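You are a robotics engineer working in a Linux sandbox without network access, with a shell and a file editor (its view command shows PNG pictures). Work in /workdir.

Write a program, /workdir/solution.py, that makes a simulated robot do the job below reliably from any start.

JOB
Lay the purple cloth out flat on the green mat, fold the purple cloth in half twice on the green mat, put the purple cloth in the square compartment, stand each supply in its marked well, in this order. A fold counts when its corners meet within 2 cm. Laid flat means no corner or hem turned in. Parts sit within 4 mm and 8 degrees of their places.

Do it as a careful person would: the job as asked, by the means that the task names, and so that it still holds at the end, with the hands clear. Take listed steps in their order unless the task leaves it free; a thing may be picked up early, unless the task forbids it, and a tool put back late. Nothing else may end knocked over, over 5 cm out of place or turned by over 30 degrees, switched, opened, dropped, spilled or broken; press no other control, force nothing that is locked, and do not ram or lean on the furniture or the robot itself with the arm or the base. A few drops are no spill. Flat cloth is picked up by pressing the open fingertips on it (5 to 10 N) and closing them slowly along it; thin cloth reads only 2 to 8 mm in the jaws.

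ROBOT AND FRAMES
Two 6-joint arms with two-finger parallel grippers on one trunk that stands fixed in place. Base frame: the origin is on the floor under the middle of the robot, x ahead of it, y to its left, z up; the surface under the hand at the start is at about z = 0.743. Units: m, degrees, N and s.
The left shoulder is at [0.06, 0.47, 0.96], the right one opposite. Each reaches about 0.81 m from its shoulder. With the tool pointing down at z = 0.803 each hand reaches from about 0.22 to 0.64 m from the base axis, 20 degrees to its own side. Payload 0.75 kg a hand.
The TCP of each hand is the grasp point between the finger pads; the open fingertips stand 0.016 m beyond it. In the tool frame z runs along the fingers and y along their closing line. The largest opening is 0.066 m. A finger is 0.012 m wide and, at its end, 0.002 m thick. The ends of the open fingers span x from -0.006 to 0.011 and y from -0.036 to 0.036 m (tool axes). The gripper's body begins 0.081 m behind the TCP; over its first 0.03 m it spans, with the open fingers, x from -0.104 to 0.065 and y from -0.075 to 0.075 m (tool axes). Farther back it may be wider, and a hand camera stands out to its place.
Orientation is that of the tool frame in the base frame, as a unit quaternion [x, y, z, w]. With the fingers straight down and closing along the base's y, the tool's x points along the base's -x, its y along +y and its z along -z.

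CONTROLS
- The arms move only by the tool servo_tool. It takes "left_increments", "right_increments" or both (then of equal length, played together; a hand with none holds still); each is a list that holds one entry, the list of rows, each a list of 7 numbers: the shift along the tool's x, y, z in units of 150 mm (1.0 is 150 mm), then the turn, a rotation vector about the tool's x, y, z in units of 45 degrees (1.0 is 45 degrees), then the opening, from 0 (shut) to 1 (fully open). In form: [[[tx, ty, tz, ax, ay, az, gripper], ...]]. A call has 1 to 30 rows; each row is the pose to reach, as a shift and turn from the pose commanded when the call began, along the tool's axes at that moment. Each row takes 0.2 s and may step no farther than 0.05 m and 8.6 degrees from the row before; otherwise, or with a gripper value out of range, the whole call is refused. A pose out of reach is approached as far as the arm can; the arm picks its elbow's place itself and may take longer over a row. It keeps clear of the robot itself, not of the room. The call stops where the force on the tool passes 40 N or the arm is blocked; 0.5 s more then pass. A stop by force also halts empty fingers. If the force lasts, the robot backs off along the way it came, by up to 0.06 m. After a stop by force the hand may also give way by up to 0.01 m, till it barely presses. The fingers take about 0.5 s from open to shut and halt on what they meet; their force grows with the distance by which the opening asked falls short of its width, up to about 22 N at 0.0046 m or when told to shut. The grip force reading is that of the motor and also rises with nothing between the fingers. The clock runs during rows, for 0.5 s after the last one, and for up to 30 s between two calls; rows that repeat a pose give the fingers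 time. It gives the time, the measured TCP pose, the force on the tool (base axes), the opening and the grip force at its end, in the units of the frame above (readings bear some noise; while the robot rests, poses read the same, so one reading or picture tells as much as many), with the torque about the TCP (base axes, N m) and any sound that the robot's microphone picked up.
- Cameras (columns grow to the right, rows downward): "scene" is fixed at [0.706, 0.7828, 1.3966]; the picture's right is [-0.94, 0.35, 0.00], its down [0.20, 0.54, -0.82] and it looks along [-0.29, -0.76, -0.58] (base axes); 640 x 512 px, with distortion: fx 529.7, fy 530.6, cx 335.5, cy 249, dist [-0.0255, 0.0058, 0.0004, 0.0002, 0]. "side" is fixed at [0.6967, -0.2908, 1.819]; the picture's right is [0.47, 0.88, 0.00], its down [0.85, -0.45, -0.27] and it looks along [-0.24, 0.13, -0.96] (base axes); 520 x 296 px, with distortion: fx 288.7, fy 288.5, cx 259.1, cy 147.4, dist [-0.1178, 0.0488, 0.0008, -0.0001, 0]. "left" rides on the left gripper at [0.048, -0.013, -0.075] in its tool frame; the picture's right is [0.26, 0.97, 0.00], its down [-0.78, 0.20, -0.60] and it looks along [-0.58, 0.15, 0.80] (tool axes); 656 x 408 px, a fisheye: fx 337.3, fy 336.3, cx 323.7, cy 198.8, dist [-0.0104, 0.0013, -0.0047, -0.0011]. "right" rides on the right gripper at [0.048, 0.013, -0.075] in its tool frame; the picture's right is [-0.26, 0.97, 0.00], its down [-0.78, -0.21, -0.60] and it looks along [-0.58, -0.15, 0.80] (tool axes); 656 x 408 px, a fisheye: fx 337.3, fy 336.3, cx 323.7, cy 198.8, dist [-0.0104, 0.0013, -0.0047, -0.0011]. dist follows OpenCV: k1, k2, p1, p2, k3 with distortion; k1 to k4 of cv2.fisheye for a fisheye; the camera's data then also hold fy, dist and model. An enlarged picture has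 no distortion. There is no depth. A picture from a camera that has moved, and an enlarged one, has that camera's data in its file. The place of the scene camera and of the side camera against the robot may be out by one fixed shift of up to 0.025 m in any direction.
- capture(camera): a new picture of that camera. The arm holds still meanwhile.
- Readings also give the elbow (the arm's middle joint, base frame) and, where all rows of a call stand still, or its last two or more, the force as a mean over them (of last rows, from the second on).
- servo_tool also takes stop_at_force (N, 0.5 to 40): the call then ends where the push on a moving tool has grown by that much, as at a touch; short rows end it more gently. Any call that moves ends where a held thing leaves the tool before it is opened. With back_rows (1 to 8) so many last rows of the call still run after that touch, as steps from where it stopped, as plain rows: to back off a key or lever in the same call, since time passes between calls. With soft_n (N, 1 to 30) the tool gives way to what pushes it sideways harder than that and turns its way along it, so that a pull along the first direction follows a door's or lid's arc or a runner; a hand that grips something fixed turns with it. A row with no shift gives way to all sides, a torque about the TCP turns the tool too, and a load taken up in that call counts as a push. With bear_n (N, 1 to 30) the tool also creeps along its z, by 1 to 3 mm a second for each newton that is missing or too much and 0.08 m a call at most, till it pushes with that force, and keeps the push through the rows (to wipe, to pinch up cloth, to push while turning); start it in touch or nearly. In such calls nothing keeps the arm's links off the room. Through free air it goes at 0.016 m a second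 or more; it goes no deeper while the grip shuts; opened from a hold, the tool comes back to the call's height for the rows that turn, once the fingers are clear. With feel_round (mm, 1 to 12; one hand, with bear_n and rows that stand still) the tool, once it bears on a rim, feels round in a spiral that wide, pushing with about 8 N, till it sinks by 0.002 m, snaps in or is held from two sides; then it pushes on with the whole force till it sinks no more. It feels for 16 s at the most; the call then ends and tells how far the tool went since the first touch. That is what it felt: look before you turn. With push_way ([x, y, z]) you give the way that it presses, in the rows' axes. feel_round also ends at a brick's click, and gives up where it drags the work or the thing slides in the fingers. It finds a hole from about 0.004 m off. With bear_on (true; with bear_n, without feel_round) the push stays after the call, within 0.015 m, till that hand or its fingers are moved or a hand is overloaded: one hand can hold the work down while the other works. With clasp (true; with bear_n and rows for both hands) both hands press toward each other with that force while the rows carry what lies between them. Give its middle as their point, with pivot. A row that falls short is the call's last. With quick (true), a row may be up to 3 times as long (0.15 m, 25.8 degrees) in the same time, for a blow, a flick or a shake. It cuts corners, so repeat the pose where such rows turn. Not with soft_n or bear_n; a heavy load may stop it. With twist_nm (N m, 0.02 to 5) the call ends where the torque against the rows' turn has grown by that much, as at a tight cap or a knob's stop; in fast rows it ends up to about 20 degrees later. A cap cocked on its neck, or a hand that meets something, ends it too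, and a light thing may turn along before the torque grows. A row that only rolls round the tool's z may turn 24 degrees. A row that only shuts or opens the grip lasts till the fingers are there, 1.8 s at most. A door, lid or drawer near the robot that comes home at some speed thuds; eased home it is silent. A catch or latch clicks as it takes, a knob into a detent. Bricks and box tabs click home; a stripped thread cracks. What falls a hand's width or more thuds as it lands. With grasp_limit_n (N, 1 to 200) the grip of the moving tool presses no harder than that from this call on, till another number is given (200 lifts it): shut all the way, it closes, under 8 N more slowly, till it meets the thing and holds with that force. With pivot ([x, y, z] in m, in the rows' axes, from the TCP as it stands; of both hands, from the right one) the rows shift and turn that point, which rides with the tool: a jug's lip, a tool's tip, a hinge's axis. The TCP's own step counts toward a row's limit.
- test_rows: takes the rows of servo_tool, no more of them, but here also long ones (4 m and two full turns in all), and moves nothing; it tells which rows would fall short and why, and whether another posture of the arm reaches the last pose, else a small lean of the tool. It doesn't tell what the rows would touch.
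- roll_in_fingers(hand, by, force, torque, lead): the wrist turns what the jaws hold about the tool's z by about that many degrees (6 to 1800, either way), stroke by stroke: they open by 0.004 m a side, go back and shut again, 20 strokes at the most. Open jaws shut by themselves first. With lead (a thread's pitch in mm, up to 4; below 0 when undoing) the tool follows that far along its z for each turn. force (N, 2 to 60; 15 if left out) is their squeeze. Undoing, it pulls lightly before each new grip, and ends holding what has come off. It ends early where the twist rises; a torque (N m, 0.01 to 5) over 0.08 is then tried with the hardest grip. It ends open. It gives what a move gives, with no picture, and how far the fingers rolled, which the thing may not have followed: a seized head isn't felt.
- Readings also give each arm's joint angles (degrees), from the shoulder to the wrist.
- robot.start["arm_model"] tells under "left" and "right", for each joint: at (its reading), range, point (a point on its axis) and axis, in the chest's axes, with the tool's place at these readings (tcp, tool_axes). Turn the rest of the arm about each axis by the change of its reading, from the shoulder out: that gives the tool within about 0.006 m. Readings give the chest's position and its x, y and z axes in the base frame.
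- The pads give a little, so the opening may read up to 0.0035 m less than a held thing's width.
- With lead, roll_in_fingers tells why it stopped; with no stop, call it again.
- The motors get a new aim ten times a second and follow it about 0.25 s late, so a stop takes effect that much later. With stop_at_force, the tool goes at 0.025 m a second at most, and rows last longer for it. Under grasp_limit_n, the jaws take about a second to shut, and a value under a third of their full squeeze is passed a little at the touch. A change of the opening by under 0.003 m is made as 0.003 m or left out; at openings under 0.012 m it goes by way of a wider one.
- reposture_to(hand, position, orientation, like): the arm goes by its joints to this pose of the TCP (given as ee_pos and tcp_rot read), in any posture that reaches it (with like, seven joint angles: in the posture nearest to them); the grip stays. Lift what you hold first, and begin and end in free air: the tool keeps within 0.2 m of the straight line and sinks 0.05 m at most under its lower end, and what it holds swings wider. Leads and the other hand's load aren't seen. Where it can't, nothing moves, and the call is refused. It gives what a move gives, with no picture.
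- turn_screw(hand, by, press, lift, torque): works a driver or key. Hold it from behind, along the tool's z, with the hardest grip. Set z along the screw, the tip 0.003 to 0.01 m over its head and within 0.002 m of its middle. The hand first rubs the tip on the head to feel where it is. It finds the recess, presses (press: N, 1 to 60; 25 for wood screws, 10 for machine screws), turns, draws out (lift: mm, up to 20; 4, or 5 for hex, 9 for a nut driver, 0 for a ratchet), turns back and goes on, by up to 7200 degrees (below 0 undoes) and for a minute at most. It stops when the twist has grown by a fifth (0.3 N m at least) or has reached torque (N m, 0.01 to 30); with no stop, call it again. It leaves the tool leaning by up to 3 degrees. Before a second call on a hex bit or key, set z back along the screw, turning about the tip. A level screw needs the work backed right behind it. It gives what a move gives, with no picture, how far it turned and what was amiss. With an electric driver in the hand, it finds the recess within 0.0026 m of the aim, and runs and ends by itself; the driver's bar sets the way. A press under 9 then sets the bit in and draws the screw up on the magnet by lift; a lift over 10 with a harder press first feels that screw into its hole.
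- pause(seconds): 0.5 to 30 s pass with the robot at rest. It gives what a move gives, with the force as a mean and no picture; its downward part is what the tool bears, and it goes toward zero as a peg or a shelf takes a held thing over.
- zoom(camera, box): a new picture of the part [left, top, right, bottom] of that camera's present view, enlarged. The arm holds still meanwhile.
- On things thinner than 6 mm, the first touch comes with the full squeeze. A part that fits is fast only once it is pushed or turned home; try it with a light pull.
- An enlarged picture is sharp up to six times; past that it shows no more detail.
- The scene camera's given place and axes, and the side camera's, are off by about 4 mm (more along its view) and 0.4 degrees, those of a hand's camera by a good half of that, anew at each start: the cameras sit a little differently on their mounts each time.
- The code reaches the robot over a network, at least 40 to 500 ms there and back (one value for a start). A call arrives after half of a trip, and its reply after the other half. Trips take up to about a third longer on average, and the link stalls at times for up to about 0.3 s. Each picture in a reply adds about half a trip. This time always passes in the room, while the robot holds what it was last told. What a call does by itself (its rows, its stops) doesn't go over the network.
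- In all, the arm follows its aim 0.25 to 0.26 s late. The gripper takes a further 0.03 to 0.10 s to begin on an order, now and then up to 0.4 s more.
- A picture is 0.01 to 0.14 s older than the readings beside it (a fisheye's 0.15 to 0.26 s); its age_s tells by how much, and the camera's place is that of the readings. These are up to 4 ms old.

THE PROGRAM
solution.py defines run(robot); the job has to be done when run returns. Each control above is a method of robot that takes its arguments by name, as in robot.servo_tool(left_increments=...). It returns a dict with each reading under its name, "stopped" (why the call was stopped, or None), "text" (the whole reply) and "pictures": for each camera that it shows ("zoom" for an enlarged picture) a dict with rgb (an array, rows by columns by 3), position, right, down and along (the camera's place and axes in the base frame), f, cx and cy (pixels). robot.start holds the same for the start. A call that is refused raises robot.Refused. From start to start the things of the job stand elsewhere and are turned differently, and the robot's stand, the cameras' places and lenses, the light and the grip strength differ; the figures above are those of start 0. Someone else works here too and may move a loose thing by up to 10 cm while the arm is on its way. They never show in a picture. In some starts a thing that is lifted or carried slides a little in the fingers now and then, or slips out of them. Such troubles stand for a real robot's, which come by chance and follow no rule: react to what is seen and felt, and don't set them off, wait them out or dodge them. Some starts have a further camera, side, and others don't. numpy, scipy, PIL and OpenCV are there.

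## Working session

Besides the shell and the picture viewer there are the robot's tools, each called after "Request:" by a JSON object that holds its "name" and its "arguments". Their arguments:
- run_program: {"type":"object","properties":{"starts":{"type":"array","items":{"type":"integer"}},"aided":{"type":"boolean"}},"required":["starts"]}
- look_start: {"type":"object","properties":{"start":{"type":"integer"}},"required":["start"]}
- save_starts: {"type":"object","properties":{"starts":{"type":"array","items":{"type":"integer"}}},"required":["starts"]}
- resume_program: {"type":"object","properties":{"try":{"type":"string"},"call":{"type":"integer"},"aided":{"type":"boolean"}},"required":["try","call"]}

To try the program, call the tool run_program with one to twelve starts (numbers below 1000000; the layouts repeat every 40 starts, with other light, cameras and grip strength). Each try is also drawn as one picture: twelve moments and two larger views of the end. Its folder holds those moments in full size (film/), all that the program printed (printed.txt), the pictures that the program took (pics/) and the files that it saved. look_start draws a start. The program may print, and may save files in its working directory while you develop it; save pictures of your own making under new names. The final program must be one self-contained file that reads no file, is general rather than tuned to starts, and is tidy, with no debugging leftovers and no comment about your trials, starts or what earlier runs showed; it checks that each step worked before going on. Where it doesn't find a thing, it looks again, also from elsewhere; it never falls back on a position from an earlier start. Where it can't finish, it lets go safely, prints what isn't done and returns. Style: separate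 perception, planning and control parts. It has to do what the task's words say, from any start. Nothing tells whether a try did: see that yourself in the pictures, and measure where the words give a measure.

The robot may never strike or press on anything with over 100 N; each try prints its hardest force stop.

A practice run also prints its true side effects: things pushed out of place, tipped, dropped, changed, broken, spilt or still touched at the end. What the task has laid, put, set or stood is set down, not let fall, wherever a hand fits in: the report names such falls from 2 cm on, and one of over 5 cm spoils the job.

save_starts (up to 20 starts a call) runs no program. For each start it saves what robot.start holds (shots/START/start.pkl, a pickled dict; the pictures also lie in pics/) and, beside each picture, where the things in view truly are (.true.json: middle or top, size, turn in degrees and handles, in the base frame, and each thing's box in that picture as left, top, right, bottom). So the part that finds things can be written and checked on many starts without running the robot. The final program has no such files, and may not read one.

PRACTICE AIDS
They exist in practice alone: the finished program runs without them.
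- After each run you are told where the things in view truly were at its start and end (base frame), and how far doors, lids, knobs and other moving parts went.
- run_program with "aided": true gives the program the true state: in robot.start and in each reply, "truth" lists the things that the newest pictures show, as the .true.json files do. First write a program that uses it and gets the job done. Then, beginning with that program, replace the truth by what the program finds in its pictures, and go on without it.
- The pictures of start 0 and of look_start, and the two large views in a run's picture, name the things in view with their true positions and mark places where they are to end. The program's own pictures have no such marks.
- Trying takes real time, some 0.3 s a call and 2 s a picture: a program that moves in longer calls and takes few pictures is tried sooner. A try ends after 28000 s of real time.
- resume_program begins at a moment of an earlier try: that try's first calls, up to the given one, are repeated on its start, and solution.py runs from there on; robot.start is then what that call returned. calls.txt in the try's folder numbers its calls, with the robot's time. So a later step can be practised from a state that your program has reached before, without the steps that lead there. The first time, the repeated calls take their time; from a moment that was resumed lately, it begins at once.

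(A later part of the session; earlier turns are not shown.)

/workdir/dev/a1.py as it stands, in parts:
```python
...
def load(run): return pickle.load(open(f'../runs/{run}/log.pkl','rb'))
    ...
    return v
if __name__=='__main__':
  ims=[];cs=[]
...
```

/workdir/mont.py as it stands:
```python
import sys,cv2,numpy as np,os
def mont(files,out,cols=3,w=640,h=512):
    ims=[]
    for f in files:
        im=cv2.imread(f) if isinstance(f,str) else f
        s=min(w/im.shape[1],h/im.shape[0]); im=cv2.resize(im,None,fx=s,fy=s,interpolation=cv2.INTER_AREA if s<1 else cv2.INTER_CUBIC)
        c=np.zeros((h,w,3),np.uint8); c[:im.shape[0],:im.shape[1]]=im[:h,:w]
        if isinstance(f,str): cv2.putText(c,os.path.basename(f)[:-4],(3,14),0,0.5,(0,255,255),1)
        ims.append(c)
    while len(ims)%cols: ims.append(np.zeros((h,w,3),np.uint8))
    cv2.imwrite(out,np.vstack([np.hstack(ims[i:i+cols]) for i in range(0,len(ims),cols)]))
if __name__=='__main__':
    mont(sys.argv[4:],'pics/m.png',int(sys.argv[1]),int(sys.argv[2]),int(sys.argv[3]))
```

```bash
cd /workdir/runs; for n in 0 2 3 4; do echo == $n; grep -v -E "seat|CAL|press|hover" 005_start$n/log.txt | cut -c1-220; done; ls 005_start2/pics 005_start2/v
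```

```text
== 0
[#23 28s r56] heap 0.0046
[#24 33s r73] REPLY servo_tool ['left hand out of reach, approached as far as the arm can: row 19 (row 19: the arm is stretched; short by 0.01 m and 1.0 degrees)']
[#28 39s r83] fan open 0.19 corners(mm, mat) [[-87, 57, 1], [-34, -76, 2], [-92, -135, 1], [-17, -27, 2]]
[#33 49s r107] pinched {'right': [3.8, 4.1, 1.5]} [(7.12, 0.0026)]
[#34 49s r110] pinch1 open 0.17 corners(mm, mat) [[-87, 57, 1], [-34, -64, 2], [-85, -127, 1], [-17, -27, 2]]
[#38 55s r142] hang open 0.1 corners(mm, mat) [[-61, 34, 141], [-49, 18, 230], [-81, 22, 470], [-73, 20, 323]]
[#38 55s r142] 0.0024 [-0.0774  0.0301  0.4894]
[#38 55s r142] S 0.233221997247258
[#41 60s r166] kite open 0.3 corners(mm, mat) [[-23, 50, 1], [22, -9, 1], [153, -212, 3], [71, -140, 1]]
[#42 64s r180] REPLY servo_tool ['left hand out of reach, approached as far as the arm can: row 16 (row 16: joint 4, 6 at its end (1 is at the shoulder); short by 0.032 m and 4.0 degrees)']
[#44 66s r188] REPLY servo_tool ['left hand out of reach, approached as far as the arm can: row 4 (row 4: joint 4, 6 at its end (1 is at the shoulder); short by 0.045 m and 5.0 degrees)']
[#49 73s r208] pinched {'left': [-321.0, 49.1, 444.1]} [(0.09, 0.0)]
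[#50 73s r211] pinch2 open 0.31 corners(mm, mat) [[-23, 50, 1], [22, -10, 1], [155, -212, 2], [72, -141, 1]]
[#51 75s r218] REPLY servo_tool ['left hand out of reach, approached as far as the arm can: row 6 (row 6: joint 4, 6 at its end (1 is at the shoulder); short by 0.025 m and 3.0 degrees)']
[#54 76s r225] sheet open 0.31 corners(mm, mat) [[-23, 50, 1], [22, -10, 1], [149, -213, 1], [72, -140, 1]]
[#55 78s r232] REPLY servo_tool ['left hand out of reach, approached as far as the arm can: row 3 (row 3: joint 6 at its end (1 is at the shoulder); short by 0.025 m and 3.0 degrees)']
[#56 79s r240] REPLY servo_tool ['left hand out of reach, approached as far as the arm can: row 1 (row 1: joint 6 at its end (1 is at the shoulder); short by 0.043 m and 6.0 degrees)']
[#56 79s r240] {'left': [-363.3, 77.1, 536.8], 'right': [256.9, -132.6, -3.1]}
[#58 81s r255] REPLY servo_tool ['left hand out of reach, approached as far as the arm can: row 2 (row 2: joint 6 at its end (1 is at the shoulder); short by 0.041 m and 8.0 degrees)']
[#61 84s r277] flat open 0.37 corners(mm, mat) [[-1, -12, 5], [38, -122, 1], [-23, -383, -3], [10, -256, -1]]
[#61 84s r277] CHECKPOINT flat
[#65 84s r285] END
== 2
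[#23 28s r73] heap 0.0028
[#28 39s r108] fan open 0.28 corners(mm, mat) [[-86, 52, 1], [-120, 62, 16], [-54, 95, 34], [5, -64, 10]]
[#31 51s r134] pinched {'right': [4.2, 4.7, 3.6]} [(6.98, 0.0048)]
[#32 51s r137] pinch1 open 0.27 corners(mm, mat) [[-86, 52, 1], [-120, 62, 16], [-55, 95, 33], [2, -62, 7]]
[#36 56s r166] hang open 0.13 corners(mm, mat) [[-95, 57, 219], [-140, 26, 77], [-12, 9, 200], [-83, 12, 466]]
[#36 56s r166] 0.0022 [-0.08    0.0282  0.4921]
[#36 56s r166] S 0.27817800056798175
[#39 61s r187] kite open 0.45 corners(mm, mat) [[75, -54, 4], [-90, -40, 31], [59, -35, 1], [139, -209, 11]]
[#44 71s r229] pinched {'left': [4.7, -2.1, 7.2]} [(5.83, 0.0026)]
[#45 71s r233] pinch2 open 0.43 corners(mm, mat) [[73, -61, 2], [-75, -41, 34], [51, -47, 0], [139, -209, 10]]
[#49 75s r256] sheet open 0.16 corners(mm, mat) [[132, 95, 292], [59, 139, 199], [128, 144, 162], [107, -118, 288]]
[#50 79s r274] {'left': [3.4, -2.2, 6.6], 'right': [1.2, 4.9, 4.8]}
[#54 83s r288] flat open 0.24 corners(mm, mat) [[-139, 98, 20], [-120, 190, 1], [-29, 125, 9], [-113, -119, 4]]
[#54 83s r288] CHECKPOINT flat
[#58 83s r291] END
== 3
[#23 29s r63] heap 0.0039
[#28 40s r96] fan open 0.27 corners(mm, mat) [[-45, -38, 1], [-102, 60, 16], [-37, -6, 23], [4, -58, 1]]
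[#32 54s r132] pinched {'right': [2.7, 3.1, 1.1]} [(5.59, 0.0028)]
[#33 54s r134] pinch1 open 0.26 corners(mm, mat) [[-45, -38, 1], [-102, 60, 16], [-38, -6, 18], [3, -41, 1]]
[#37 59s r160] hang open 0.14 corners(mm, mat) [[-128, 51, 218], [-25, 68, 110], [-53, 38, 250], [-69, 25, 462]]
[#37 59s r160] 0.0021 [-0.0808  0.032   0.4935]
[#37 59s r160] S 0.25267469204492965
[#40 64s r180] kite open 0.41 corners(mm, mat) [[-25, -43, 1], [-61, 80, 1], [11, -28, 18], [150, -213, 1]]
[#45 74s r217] pinched {'left': [6.1, -3.8, 7.2]} [(7.17, 0.0)]
[#46 74s r219] pinch2 open 0.41 corners(mm, mat) [[-30, -54, 1], [-73, 65, 1], [4, -41, 3], [151, -213, 1]]
[#50 79s r238] sheet open 0.21 corners(mm, mat) [[109, -150, 6], [14, 34, 1], [143, -82, 42], [127, -117, 252]]
[#51 82s r253] {'left': [3.8, -3.1, 1.8], 'right': [0.6, 1.3, 5.4]}
[#55 87s r267] flat open 0.34 corners(mm, mat) [[58, -190, 1], [14, 37, 1], [66, -140, 30], [-96, -115, 3]]
[#55 87s r267] CHECKPOINT flat
[#59 87s r270] END
== 4
[#23 30s r67] heap 0.0041
[#28 43s r112] fan open 0.26 corners(mm, mat) [[-70, 76, 4], [-66, -16, 1], [-33, 55, 13], [-11, 6, 1]]
[#33 54s r131] pinched {'right': [1.7, 5.1, 1.2]} [(7.43, 0.0)]
[#34 54s r133] pinch1 open 0.26 corners(mm, mat) [[-71, 75, 4], [-57, -19, 1], [-34, 55, 10], [-11, 6, 1]]
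[#38 59s r143] hang open 0.27 corners(mm, mat) [[-71, 75, 4], [-71, -21, 1], [-35, 56, 9], [-11, 6, 1]]
[#38 59s r143] 0.0 [-0.0772  0.0301  0.4923]
[#38 59s r143] S 0.04652418725781246
[#41 65s r150] kite open 0.27 corners(mm, mat) [[-71, 75, 4], [-71, -21, 1], [-35, 56, 9], [-11, 6, 1]]
[#46 82s r204] pinched {'left': [3.2, -3.7, 2.2]} [(9.58, 0.008)]
[#47 82s r208] pinch2 open 0.27 corners(mm, mat) [[-65, 65, 1], [-61, -13, 1], [-41, 61, 5], [-19, 13, 1]]
[#48 85s r223] REPLY servo_tool ['left hand out of reach, approached as far as the arm can: row 12 (row 12: the arm would meet the other arm; short by 0.007 m and 4.0 degrees)', 'right hand out of reach, approached as fa
[#51 86s r235] sheet open 0.2 corners(mm, mat) [[-49, 55, 1], [-15, 27, 3], [78, -17, 1], [-20, 10, 1]]
[#52 89s r250] REPLY servo_tool ['left hand out of reach, approached as far as the arm can: row 5 (row 5: joint 2 at its end (1 is at the shoulder); short by 0.01 m and 2.0 degrees)']
[#52 89s r250] {'left': [121.9, 4.4, 8.7], 'right': [149.3, -19.7, 2.3]}
[#54 93s r267] REPLY servo_tool ['left hand out of reach, approached as far as the arm can: row 4 (row 4: joint 2 at its end (1 is at the shoulder); short by 0.006 m and 1.0 degrees)']
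[#56 93s r271] flat open 0.21 corners(mm, mat) [[-44, 57, 1], [74, -34, 12], [136, -40, 11], [-8, 5, 1]]
[#56 93s r271] CHECKPOINT flat
[#60 93s r275] END
005_start2/pics:
000_left.json
000_left.png
000_right.json
000_right.png
000_scene.json
000_scene.png
000_side.json
000_side.png
002_scene.json
002_scene.png
003_zoom.json
003_zoom.png
004_zoom.json
004_zoom.png
006_left.json
006_left.png
007_right.json
007_right.png
009_left.json
009_left.png
011_right.json
011_right.png
013_left.json
013_left.png
014_right.json
014_right.png
017_left.json
017_left.png
018_right.json
018_right.png
020_left.json
020_left.png
021_right.json
021_right.png
024_left.json
024_left.png
032_zoom.json
032_zoom.png
033_zoom.json
033_zoom.png
039_right.json
039_right.png
043_zoom.json
043_zoom.png
044_zoom.json
044_zoom.png
046_zoom.json
046_zoom.png
047_zoom.json
047_zoom.png
050_left.json
050_left.png
055_left.json
055_left.png
058_zoom.json
058_zoom.png
059_zoom.json
059_zoom.png
064_zoom.json
064_zoom.png
065_zoom.json
065_zoom.png
066_zoom.json
066_zoom.png
067_zoom.json
067_zoom.png
068_zoom.json
068_zoom.png
069_zoom.json
069_zoom.png

005_start2/v:
002_scene.pkl
003_scene.pkl
004_side.pkl
006_left.pkl
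007_right.pkl
009_left.pkl
010_right.pkl
012_left.pkl
013_right.pkl
015_left.pkl
016_right.pkl
018_left.pkl
019_right.pkl
021_left.pkl
027_scene.pkl
028_side.pkl
032_right.pkl
035_scene.pkl
036_side.pkl
038_scene.pkl
039_side.pkl
041_left.pkl
045_left.pkl
048_scene.pkl
049_side.pkl
053_scene.pkl
054_side.pkl
055_side.pkl
056_side.pkl
057_side.pkl
058_side.pkl
```

```bash
cd /workdir; python3 -c "
from PIL import Image
import glob
for f in sorted(glob.glob('runs/005_start2/pics/0[3-6]*.png')): print(f, Image.open(f).size)"; python3 mont.py 4 480 400 runs/005_start2/pics/{024_left,032_zoom,033_zoom,039_right,043_zoom,044_zoom,046_zoom,047_zoom,050_left,055_left,058_zoom,065_zoom}.png
```

```text
runs/005_start2/pics/032_zoom.png (640, 512)
runs/005_start2/pics/033_zoom.png (520, 295)
runs/005_start2/pics/039_right.png (656, 408)
runs/005_start2/pics/043_zoom.png (640, 512)
runs/005_start2/pics/044_zoom.png (520, 295)
runs/005_start2/pics/046_zoom.png (640, 512)
runs/005_start2/pics/047_zoom.png (520, 295)
runs/005_start2/pics/050_left.png (656, 408)
runs/005_start2/pics/055_left.png (656, 408)
runs/005_start2/pics/058_zoom.png (640, 512)
runs/005_start2/pics/059_zoom.png (520, 295)
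runs/005_start2/pics/064_zoom.png (640, 512)
runs/005_start2/pics/065_zoom.png (520, 295)
runs/005_start2/pics/066_zoom.png (520, 295)
runs/005_start2/pics/067_zoom.png (520, 295)
runs/005_start2/pics/068_zoom.png (520, 295)
runs/005_start2/pics/069_zoom.png (520, 295)
```

View /workdir/pics/m.png

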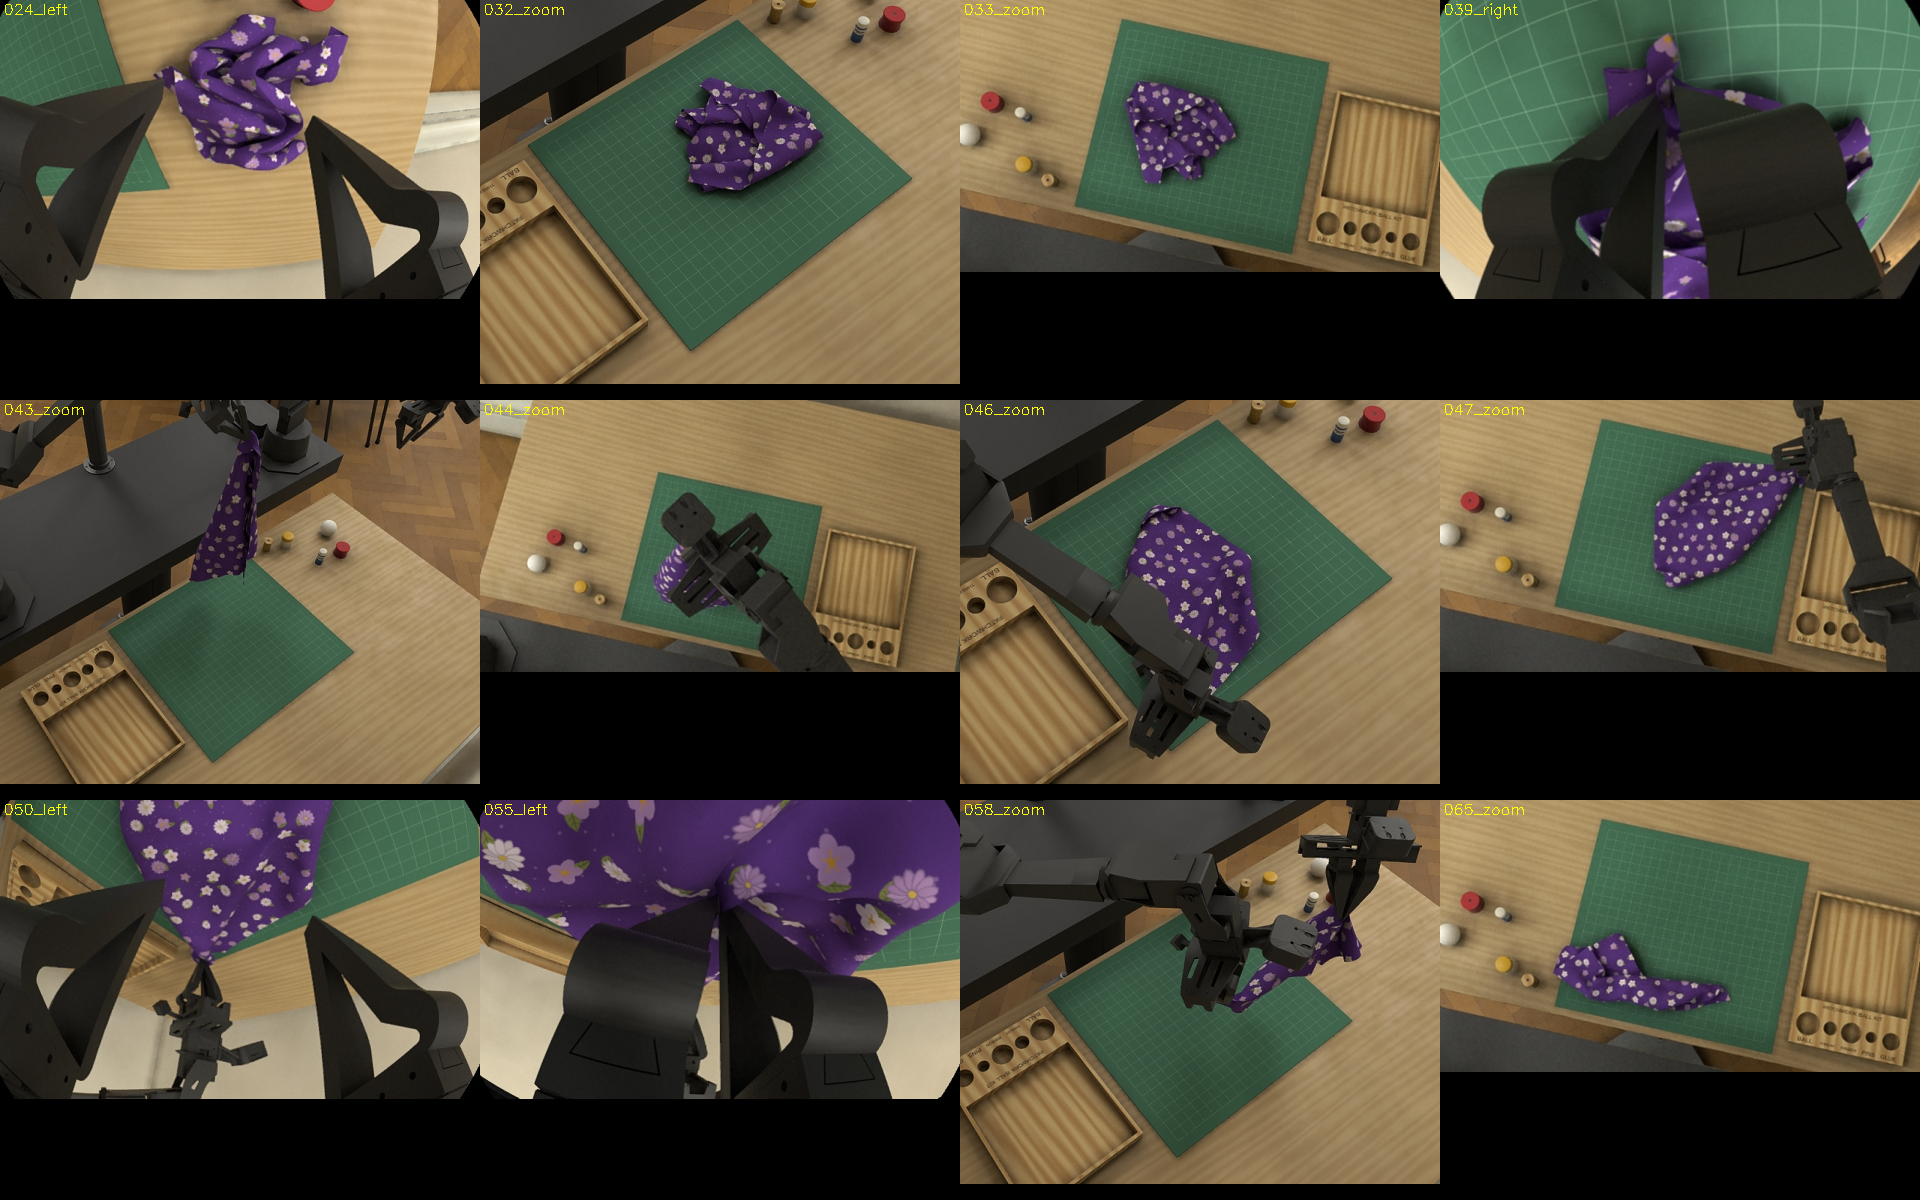

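```bash
cd /workdir; cat > dev/vm.py <<'E'
import pickle,glob,sys,cv2,numpy as np
def vm(files,cols,w,h,out='/workdir/pics/m.png'):
    tiles=[]
    for f in files:
        if isinstance(f,str):
            im=np.asarray(pickle.load(open(f,'rb'))['picture']['rgb']).astype(np.uint8)[...,::-1] if f.endswith('pkl') else cv2.imread(f); name=f.split('runs/')[-1].replace('.pkl','').replace('/v/',' ')
        else: name,im=f
        s=min(w/im.shape[1],h/im.shape[0]); im=cv2.resize(np.ascontiguousarray(im),None,fx=s,fy=s,interpolation=cv2.INTER_AREA if s<1 else cv2.INTER_CUBIC)
        t=np.zeros((h,w,3),np.uint8); t[:im.shape[0],:im.shape[1]]=im[:h,:w]; cv2.putText(t,name,(3,14),0,0.45,(0,255,255),1); tiles.append(t)
    while len(tiles)%cols: tiles.append(np.zeros((h,w,3),np.uint8))
    cv2.imwrite(out,np.vstack([np.hstack(tiles[i:i+cols]) for i in range(0,len(tiles),cols)]))
if __name__=='__main__': vm(sys.argv[4:],*map(int,sys.argv[1:4]))
E
python3 - <<'E'
import sys,glob; sys.path.insert(0,'/workdir/dev')
from vm import vm
fs=[]
for n in (0,1,3,5,6,7):
    sc=sorted(glob.glob(f'/workdir/runs/005_start{n}/v/*scene.pkl')); sd=sorted(glob.glob(f'/workdir/runs/005_start{n}/v/*side.pkl'))
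    fs+=[sc[2],sc[3],sc[4]]
vm(fs,6,330,270)
E
for n in 1 5 6 7; do echo == $n; grep -E "open| S " runs/005_start$n/log.txt | cut -c1-220; done
```

```text
== 1
[#28 41s r112] fan open 0.25 corners(mm, mat) [[-30, 56, 1], [-70, -80, 1], [-7, 72, 2], [57, -71, 1]]
[#33 54s r146] pinch1 open 0.24 corners(mm, mat) [[-29, 57, 1], [-63, -64, 1], [-12, 64, 3], [66, -76, 1]]
[#37 61s r181] hang open 0.12 corners(mm, mat) [[-151, 59, 329], [-70, 24, 480], [-12, 92, 219], [-14, 21, 113]]
[#37 61s r181] S 0.2625204753919207
[#40 66s r205] kite open 0.47 corners(mm, mat) [[41, -115, 9], [165, -219, 6], [31, 44, 2], [-6, 115, 1]]
[#46 76s r249] pinch2 open 0.42 corners(mm, mat) [[55, -104, 6], [166, -219, 6], [31, 37, 2], [-9, 107, 1]]
[#50 80s r273] sheet open 0.16 corners(mm, mat) [[117, 75, 288], [126, -101, 278], [107, 100, 150], [64, 79, 3]]
[#55 90s r317] flat open 0.32 corners(mm, mat) [[-98, 94, 15], [-102, -115, 29], [-13, 109, 3], [78, 111, 1]]
== 5
[#28 46s r111] fan open 0.26 corners(mm, mat) [[21, -11, 1], [-84, 9, 18], [-62, 121, 1], [29, -85, 3]]
[#34 56s r136] pinch1 open 0.26 corners(mm, mat) [[21, -11, 1], [-83, 9, 18], [-61, 123, 1], [30, -64, 0]]
[#38 62s r166] hang open 0.12 corners(mm, mat) [[-97, -44, 222], [-68, 42, 85], [-148, 5, 209], [-71, 35, 485]]
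[#38 62s r166] S 0.2828939730711844
[#41 68s r190] kite open 0.43 corners(mm, mat) [[39, -98, 1], [-70, 98, 4], [-81, -72, 1], [174, -212, 10]]
[#48 81s r240] pinch2 open 0.42 corners(mm, mat) [[38, -101, 1], [-72, 93, 4], [-78, -78, 1], [175, -212, 8]]
[#52 86s r263] sheet open 0.18 corners(mm, mat) [[46, -196, 39], [64, -25, 4], [61, -70, 29], [140, -122, 306]]
[#57 96s r300] flat open 0.42 corners(mm, mat) [[4, -196, 1], [43, -21, 4], [7, -119, 1], [-138, -107, 22]]
== 6
[#28 36s r105] fan open 0.24 corners(mm, mat) [[16, 131, 1], [-123, 132, 1], [-42, 54, 2], [38, 3, 2]]
[#32 44s r121] pinch1 open 0.23 corners(mm, mat) [[16, 131, 1], [-120, 130, 8], [-42, 54, 2], [38, 3, 2]]
[#36 50s r144] hang open 0.15 corners(mm, mat) [[-45, 30, 211], [-88, 11, 501], [-124, 14, 229], [-62, 89, 89]]
[#36 50s r144] S 0.2970723817523265
[#39 55s r169] kite open 0.42 corners(mm, mat) [[8, 9, 3], [158, -213, 34], [15, -105, 1], [1, 131, 1]]
[#48 71s r232] pinch2 open 0.41 corners(mm, mat) [[2, 6, 1], [158, -214, 32], [12, -108, 1], [1, 131, 1]]
[#52 76s r255] sheet open 0.12 corners(mm, mat) [[45, 106, 269], [108, -116, 341], [106, -21, 82], [73, 139, 149]]
[#57 84s r283] flat open 0.53 corners(mm, mat) [[-161, 113, 1], [-114, -83, 1], [114, -17, 1], [-8, 140, 17]]
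== 7
[#28 36s r104] fan open 0.19 corners(mm, mat) [[-12, 23, 9], [-67, -44, 1], [-138, -74, 1], [-11, -27, 1]]
[#32 44s r121] pinch1 open 0.19 corners(mm, mat) [[-10, 26, 7], [-66, -41, 1], [-136, -61, 1], [-9, -26, 1]]
[#36 48s r137] hang open 0.17 corners(mm, mat) [[-9, 25, 1], [-71, -42, 1], [-124, -44, 144], [-2, -28, 1]]
[#36 48s r137] S 0.1386271979086355
[#39 50s r148] kite open 0.28 corners(mm, mat) [[-5, 23, 1], [-71, -43, 1], [-105, -230, 25], [-2, -31, 1]]
[#48 59s r187] pinch2 open 0.28 corners(mm, mat) [[-5, 23, 1], [-71, -43, 1], [-104, -227, 25], [-2, -31, 1]]
[#53 63s r203] sheet open 0.24 corners(mm, mat) [[-5, 23, 1], [-72, -43, 1], [-49, -147, 21], [-2, -30, 1]]
[#60 69s r238] flat open 0.31 corners(mm, mat) [[-5, 25, 1], [-72, -63, 1], [-59, -266, 25], [3, -46, 1]]
```

View /workdir/pics/m.png

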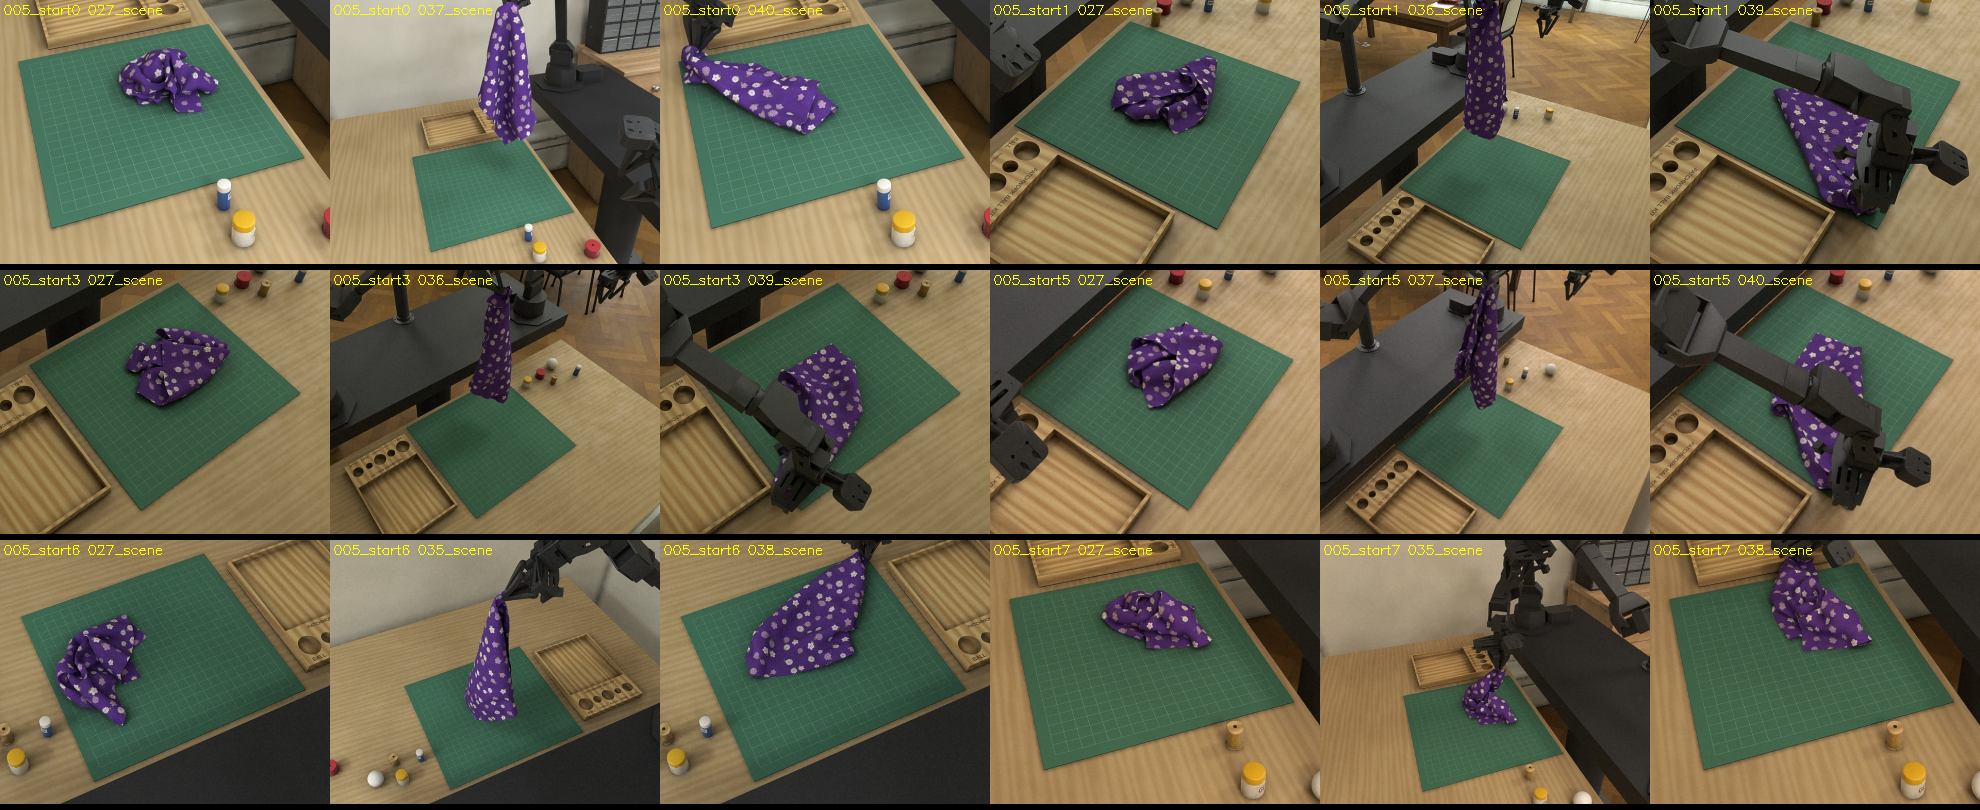

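```bash
cd /workdir; grep -v -E "seat|CAL" runs/005_start7/log.txt | cut -c1-260 | sed -n 1,14p; python3 - <<'E'
import pickle,numpy as np
np.set_printoptions(suppress=True,precision=3,linewidth=200)
for n in (0,7):
    L=pickle.load(open(f'/workdir/runs/005_start{n}/log.pkl','rb'))
    if n==0:
        m=L[0][3]['arm_model']['left']; print({k:np.array(v).tolist() for k,v in m.items()})
    for i,name,kw,r in L:
        if name=='servo_tool' and 22<=i<=45: print(n,i,r['left_ee_pos'],r['left_joint angles'],r['right_ee_pos'],r['right_joint angles'],r['stopped'], r['right_force'] if r['stopped'] else '')
for n in range(20):
    s=pickle.load(open(f'/workdir/shots/{n}/start.pkl','rb')); print(s['chest position'],end=' ')
E
```

```text
[#23 29s r73] heap 0.0034
[#24 33s r93] REPLY servo_tool ['left hand out of reach, approached as far as the arm can: row 18 (row 18: the arm is stretched; short by 0.028 m and 3.0 degrees)']
[#26 36s r102] REPLY servo_tool ['left hand out of reach, approached as far as the arm can: row 4 (row 4: the arm is stretched; short by 0.037 m and 3.0 degrees)']
[#28 36s r104] fan open 0.19 corners(mm, mat) [[-12, 23, 9], [-67, -44, 1], [-138, -74, 1], [-11, -27, 1]]
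[#29 41s r108] hover err {'right': [3.4, -0.8, 2.6]} [-0.6]
[#30 42s r112] press {'right': [2.6, 1.8, 2.7]} [7.7]
[#31 44s r120] pinched {'right': [3.2, 2.6, 1.5]} [(6.02, 0.0016)]
[#32 44s r121] pinch1 open 0.19 corners(mm, mat) [[-10, 26, 7], [-66, -41, 1], [-136, -61, 1], [-9, -26, 1]]
[#33 46s r128] REPLY servo_tool ['right hand out of reach, approached as far as the arm can: row 6 (row 6: the arm would meet the other arm; short by 0.026 m and 6.0 degrees)']
[#36 48s r137] hang open 0.17 corners(mm, mat) [[-9, 25, 1], [-71, -42, 1], [-124, -44, 144], [-2, -28, 1]]
[#36 48s r137] 0.0016 [-0.0972 -0.0491  0.1342]
[#36 48s r137] S 0.1386271979086355
[#37 50s r145] REPLY servo_tool ['stopped in row 8 (right hand): the force on the tool passed its limit at 40 N (the readings are from after the stop); the commanded pose is now the measured one']
[#39 50s r148] kite open 0.28 corners(mm, mat) [[-5, 23, 1], [-71, -43, 1], [-105, -230, 25], [-2, -31, 1]]
{'at': [32.51, 8.7, 0.0, 91.58, -0.07, 80.4, 32.44], 'range': [[-175.0, 175.0], [-104.0, 70.0], [0.0, 0.0], [2.0, 178.0], [-175.0, 175.0], [-105.0, 126.0], [-175.0, 175.0]], 'point': [[0.06, 0.47, -0.0481], [0.06, 0.47, 0.0], [0.06, 0.47, 0.0], [0.1479, 0.414, 0.2875], [0.3139, 0.3082, 0.2518], [0.3968, 0.2553, 0.234], [0.3958, 0.2561, 0.1293]], 'axis': [[0.0, 0.0, -1.0], [0.5374, 0.8433, 0.0], [0.0, 0.0, 0.0], [0.5374, 0.8433, 0.0], [-0.8298, 0.5288, 0.1785], [0.5376, 0.8432, 0.0012], [0.0095, -0.0074, 0.9999]], 'slides': [False, False, False, False, False, False, False], 'tcp': [0.395, 0.2568, 0.0343], 'tool_axes': [[-1.0, 0.0006, 0.0087], [0.0006, 1.0, 0.0074], [-0.0087, 0.0074, -0.9999]]}
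0 22 [0.6093, 0.3503, 0.7791] [12.2, 54.8, 0.0, 55.8, 0.2, 68.9, 3.2] [0.3523, -0.5378, 1.0181] [-13.6, -9.4, 0.0, 108.6, 0.7, 82.5, -14.8] None 
0 23 [0.6087, 0.3505, 0.7748] [12.2, 55.1, 0.0, 56.1, 0.2, 68.3, 3.2] [0.3524, -0.5382, 1.0189] [-13.6, -9.5, 0.0, 108.6, 0.7, 82.5, -14.8] None 
0 24 [0.4621, -0.0875, 1.042] [54.7, 54.4, 0.0, 14.5, -1.9, 70.9, 3.1] [0.3525, -0.5382, 1.0199] [-13.6, -9.6, 0.0, 108.4, 0.7, 82.5, -14.8] None 
0 25 [0.4618, -0.0873, 1.0431] [54.8, 54.8, 0.0, 13.4, -2.1, 71.6, 2.7] [0.3526, -0.5382, 1.0201] [-13.6, -9.6, 0.0, 108.4, 0.7, 82.5, -14.8] None 
0 26 [0.3546, 0.3871, 1.0135] [-2.6, -23.9, 0.0, 130.4, 35.8, 55.7, -37.4] [0.3525, -0.5384, 1.021] [-13.7, -9.7, 0.0, 108.4, 0.7, 82.6, -14.8] None 
0 29 [0.3546, 0.3888, 1.0114] [-2.9, -23.7, 0.0, 130.4, 35.6, 55.9, -37.3] [0.4507, -0.1558, 0.784] [39.0, 43.2, 0.0, 77.7, -0.4, 60.5, -22.9] None 
0 30 [0.3546, 0.3887, 1.0114] [-2.9, -23.7, 0.0, 130.4, 35.5, 55.9, -37.3] [0.4499, -0.1535, 0.7606] [39.2, 46.0, 0.0, 77.5, -0.3, 58.0, -23.0] None 
0 31 [0.3546, 0.3887, 1.0114] [-2.9, -23.7, 0.0, 130.4, 35.5, 55.9, -37.3] [0.4503, -0.1531, 0.7603] [39.2, 46.0, 0.0, 77.5, -0.3, 57.9, -23.0] None 
0 32 [0.3546, 0.3887, 1.0114] [-2.9, -23.7, 0.0, 130.4, 35.5, 55.9, -37.3] [0.4504, -0.153, 0.7602] [39.2, 46.0, 0.0, 77.5, -0.3, 57.8, -23.0] None 
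0 33 [0.3547, 0.3886, 1.0114] [-2.9, -23.6, 0.0, 130.3, 35.5, 56.0, -37.3] [0.4521, -0.1512, 0.76] [39.2, 46.1, 0.0, 77.2, -0.1, 57.4, -23.0] None 
0 35 [0.3547, 0.3885, 1.0114] [-2.9, -23.6, 0.0, 130.3, 35.5, 56.0, -37.3] [0.4442, -0.0207, 1.2358] [48.9, 18.9, 0.0, 46.7, 2.0, 58.9, -3.6] None 
0 39 [0.3546, 0.3884, 1.0112] [-2.9, -23.6, 0.0, 130.3, 35.5, 56.0, -37.3] [0.689, -0.2487, 0.772] [18.9, 63.5, 0.0, 43.5, 2.1, 47.9, -4.4] None 
0 42 [0.3313, -0.1154, 1.1652] [65.1, 18.0, 0.0, 79.8, 171.3, 1.6, -171.2] [0.6906, -0.2488, 0.7726] [18.9, 63.7, 0.0, 43.1, 2.1, 47.8, -4.5] None 
0 44 [0.2367, -0.0592, 1.2118] [71.1, 1.1, 0.0, 101.0, 175.4, 16.8, -175.5] [0.6908, -0.2488, 0.7725] [18.8, 63.7, 0.0, 43.1, 2.2, 47.8, -4.5] None 
0 45 [0.27, -0.089, 1.204] [68.8, 8.6, 0.0, 92.5, 172.5, 15.2, -171.6] [0.691, -0.2488, 0.7725] [18.8, 63.7, 0.0, 43.0, 2.2, 47.8, -4.5] None 
7 22 [0.5137, 0.3131, 0.7781] [18.8, 40.2, 0.0, 85.0, 0.6, 56.1, 3.6] [0.351, -0.5431, 1.0121] [-12.1, -8.2, 0.0, 108.6, -3.0, 82.9, -11.6] None 
7 23 [0.5127, 0.3139, 0.775] [18.8, 40.4, 0.0, 85.4, 0.6, 55.5, 3.6] [0.3517, -0.5433, 1.0127] [-12.1, -8.1, 0.0, 108.4, -3.0, 83.0, -11.6] None 
7 24 [0.3743, -0.0696, 1.0391] [59.9, 50.4, 0.0, 16.6, -0.3, 89.7, 2.3] [0.352, -0.5435, 1.0129] [-12.1, -8.1, 0.0, 108.3, -3.1, 83.0, -11.6] None 
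7 25 [0.3739, -0.0685, 1.0438] [59.9, 51.1, 0.0, 14.4, -0.4, 91.1, 2.4] [0.3521, -0.5436, 1.0129] [-12.1, -8.1, 0.0, 108.3, -3.1, 83.0, -11.6] None 
7 26 [0.2796, -0.0946, 1.1368] [69.8, 41.9, 0.0, 15.6, -3.2, 89.7, 2.0] [0.3521, -0.5436, 1.0129] [-12.1, -8.0, 0.0, 108.3, -3.1, 83.0, -11.6] None 
7 29 [0.278, -0.0921, 1.1476] [69.9, 41.5, 0.0, 14.3, -3.2, 90.4, 2.0] [0.318, -0.1101, 0.78] [56.2, 35.2, 0.0, 94.6, -5.2, 53.1, -49.8] None 
7 30 [0.2779, -0.0916, 1.1491] [69.9, 41.4, 0.0, 14.3, -3.2, 90.3, 2.0] [0.3169, -0.1077, 0.76] [56.3, 37.5, 0.0, 95.0, -4.7, 49.7, -50.0] None 
7 31 [0.2773, -0.0906, 1.1536] [69.9, 41.3, 0.0, 13.7, -3.2, 90.6, 1.9] [0.3174, -0.1069, 0.7587] [56.3, 37.7, 0.0, 94.9, -4.7, 49.4, -50.0] None 
7 33 [0.2772, -0.0906, 1.1539] [69.9, 41.3, 0.0, 13.6, -3.3, 90.6, 1.9] [0.3316, -0.0925, 0.8901] [56.0, 26.3, 0.0, 85.9, -4.3, 67.6, -37.4] None 
7 37 [0.2763, -0.0882, 1.1604] [69.9, 40.9, 0.0, 13.1, -3.3, 91.0, 1.8] [0.3595, -0.2746, 0.7794] [45.7, 31.6, 0.0, 108.0, -26.7, 60.0, -54.3] stopped in row 8 (right hand): the force on the tool passed its limit at 40 N (the readings are from after the stop); the commanded pose is now the measured one [-1.8, -2.2, 0.9]
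7 40 [-0.0638, -0.1566, 1.1758] [106.2, 42.1, 0.0, 14.8, -16.8, 76.9, -8.9] [0.3593, -0.2743, 0.7795] [45.6, 31.6, 0.0, 107.9, -26.4, 60.1, -54.3] None 
7 42 [-0.1073, -0.117, 1.153] [112.1, 21.8, 0.0, 57.3, -24.6, 53.1, -1.1] [0.3595, -0.2742, 0.7796] [45.6, 31.6, 0.0, 107.9, -26.4, 60.1, -54.3] None 
7 43 [-0.0887, -0.1366, 1.1465] [108.8, 24.7, 0.0, 53.8, -20.3, 52.4, -2.2] [0.3596, -0.2742, 0.7796] [45.6, 31.6, 0.0, 107.9, -26.4, 60.1, -54.3] None 
7 44 [-0.0889, -0.1413, 1.1388] [108.7, 25.8, 0.0, 53.2, -20.3, 52.4, -2.2] [0.3597, -0.2741, 0.7797] [45.6, 31.6, 0.0, 107.8, -26.4, 60.1, -54.3] None 
7 45 [-0.088, -0.1467, 1.1337] [108.4, 26.8, 0.0, 52.6, -20.2, 51.9, -2.3] [0.3598, -0.2741, 0.7797] [45.6, 31.6, 0.0, 107.8, -26.4, 60.1, -54.3] None 
[-0.0, -0.0002, 0.9601] [-0.0001, -0.0002, 0.9602] [-0.0, 0.0, 0.9601] [-0.0, 0.0001, 0.9601] [0.0001, -0.0, 0.9598] [0.0001, 0.0001, 0.96] [0.0, 0.0001, 0.9599] [0.0001, 0.0001, 0.9601] [0.0002, 0.0, 0.9599] [-0.0002, 0.0, 0.96] [-0.0, -0.0, 0.96] [-0.0001, 0.0, 0.96] [-0.0, -0.0001, 0.96] [-0.0001, 0.0, 0.9599] [-0.0, 0.0002, 0.9601] [0.0001, 0.0001, 0.9601] [0.0, 0.0001, 0.96] [-0.0001, 0.0001, 0.96] [0.0001, 0.0001, 0.9601] [0.0001, 0.0001, 0.9599] 
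```

```bash
cd /workdir; ls runs/005_start7/film; python3 dev/vm.py 3 640 480 runs/005_start7/v/035_scene.pkl runs/005_start7/v/032_right.pkl runs/005_start7/v/002_scene.pkl runs/005_start2/v/002_scene.pkl runs/005_start1/v/002_scene.pkl runs/005_start4/v/002_scene.pkl
```

```text
00_0s.png
01_3s.png
02_8s.png
03_14s.png
04_22s.png
05_29s.png
06_41s.png
07_46s.png
08_52s.png
09_59s.png
10_65s.png
11_70s.png
```

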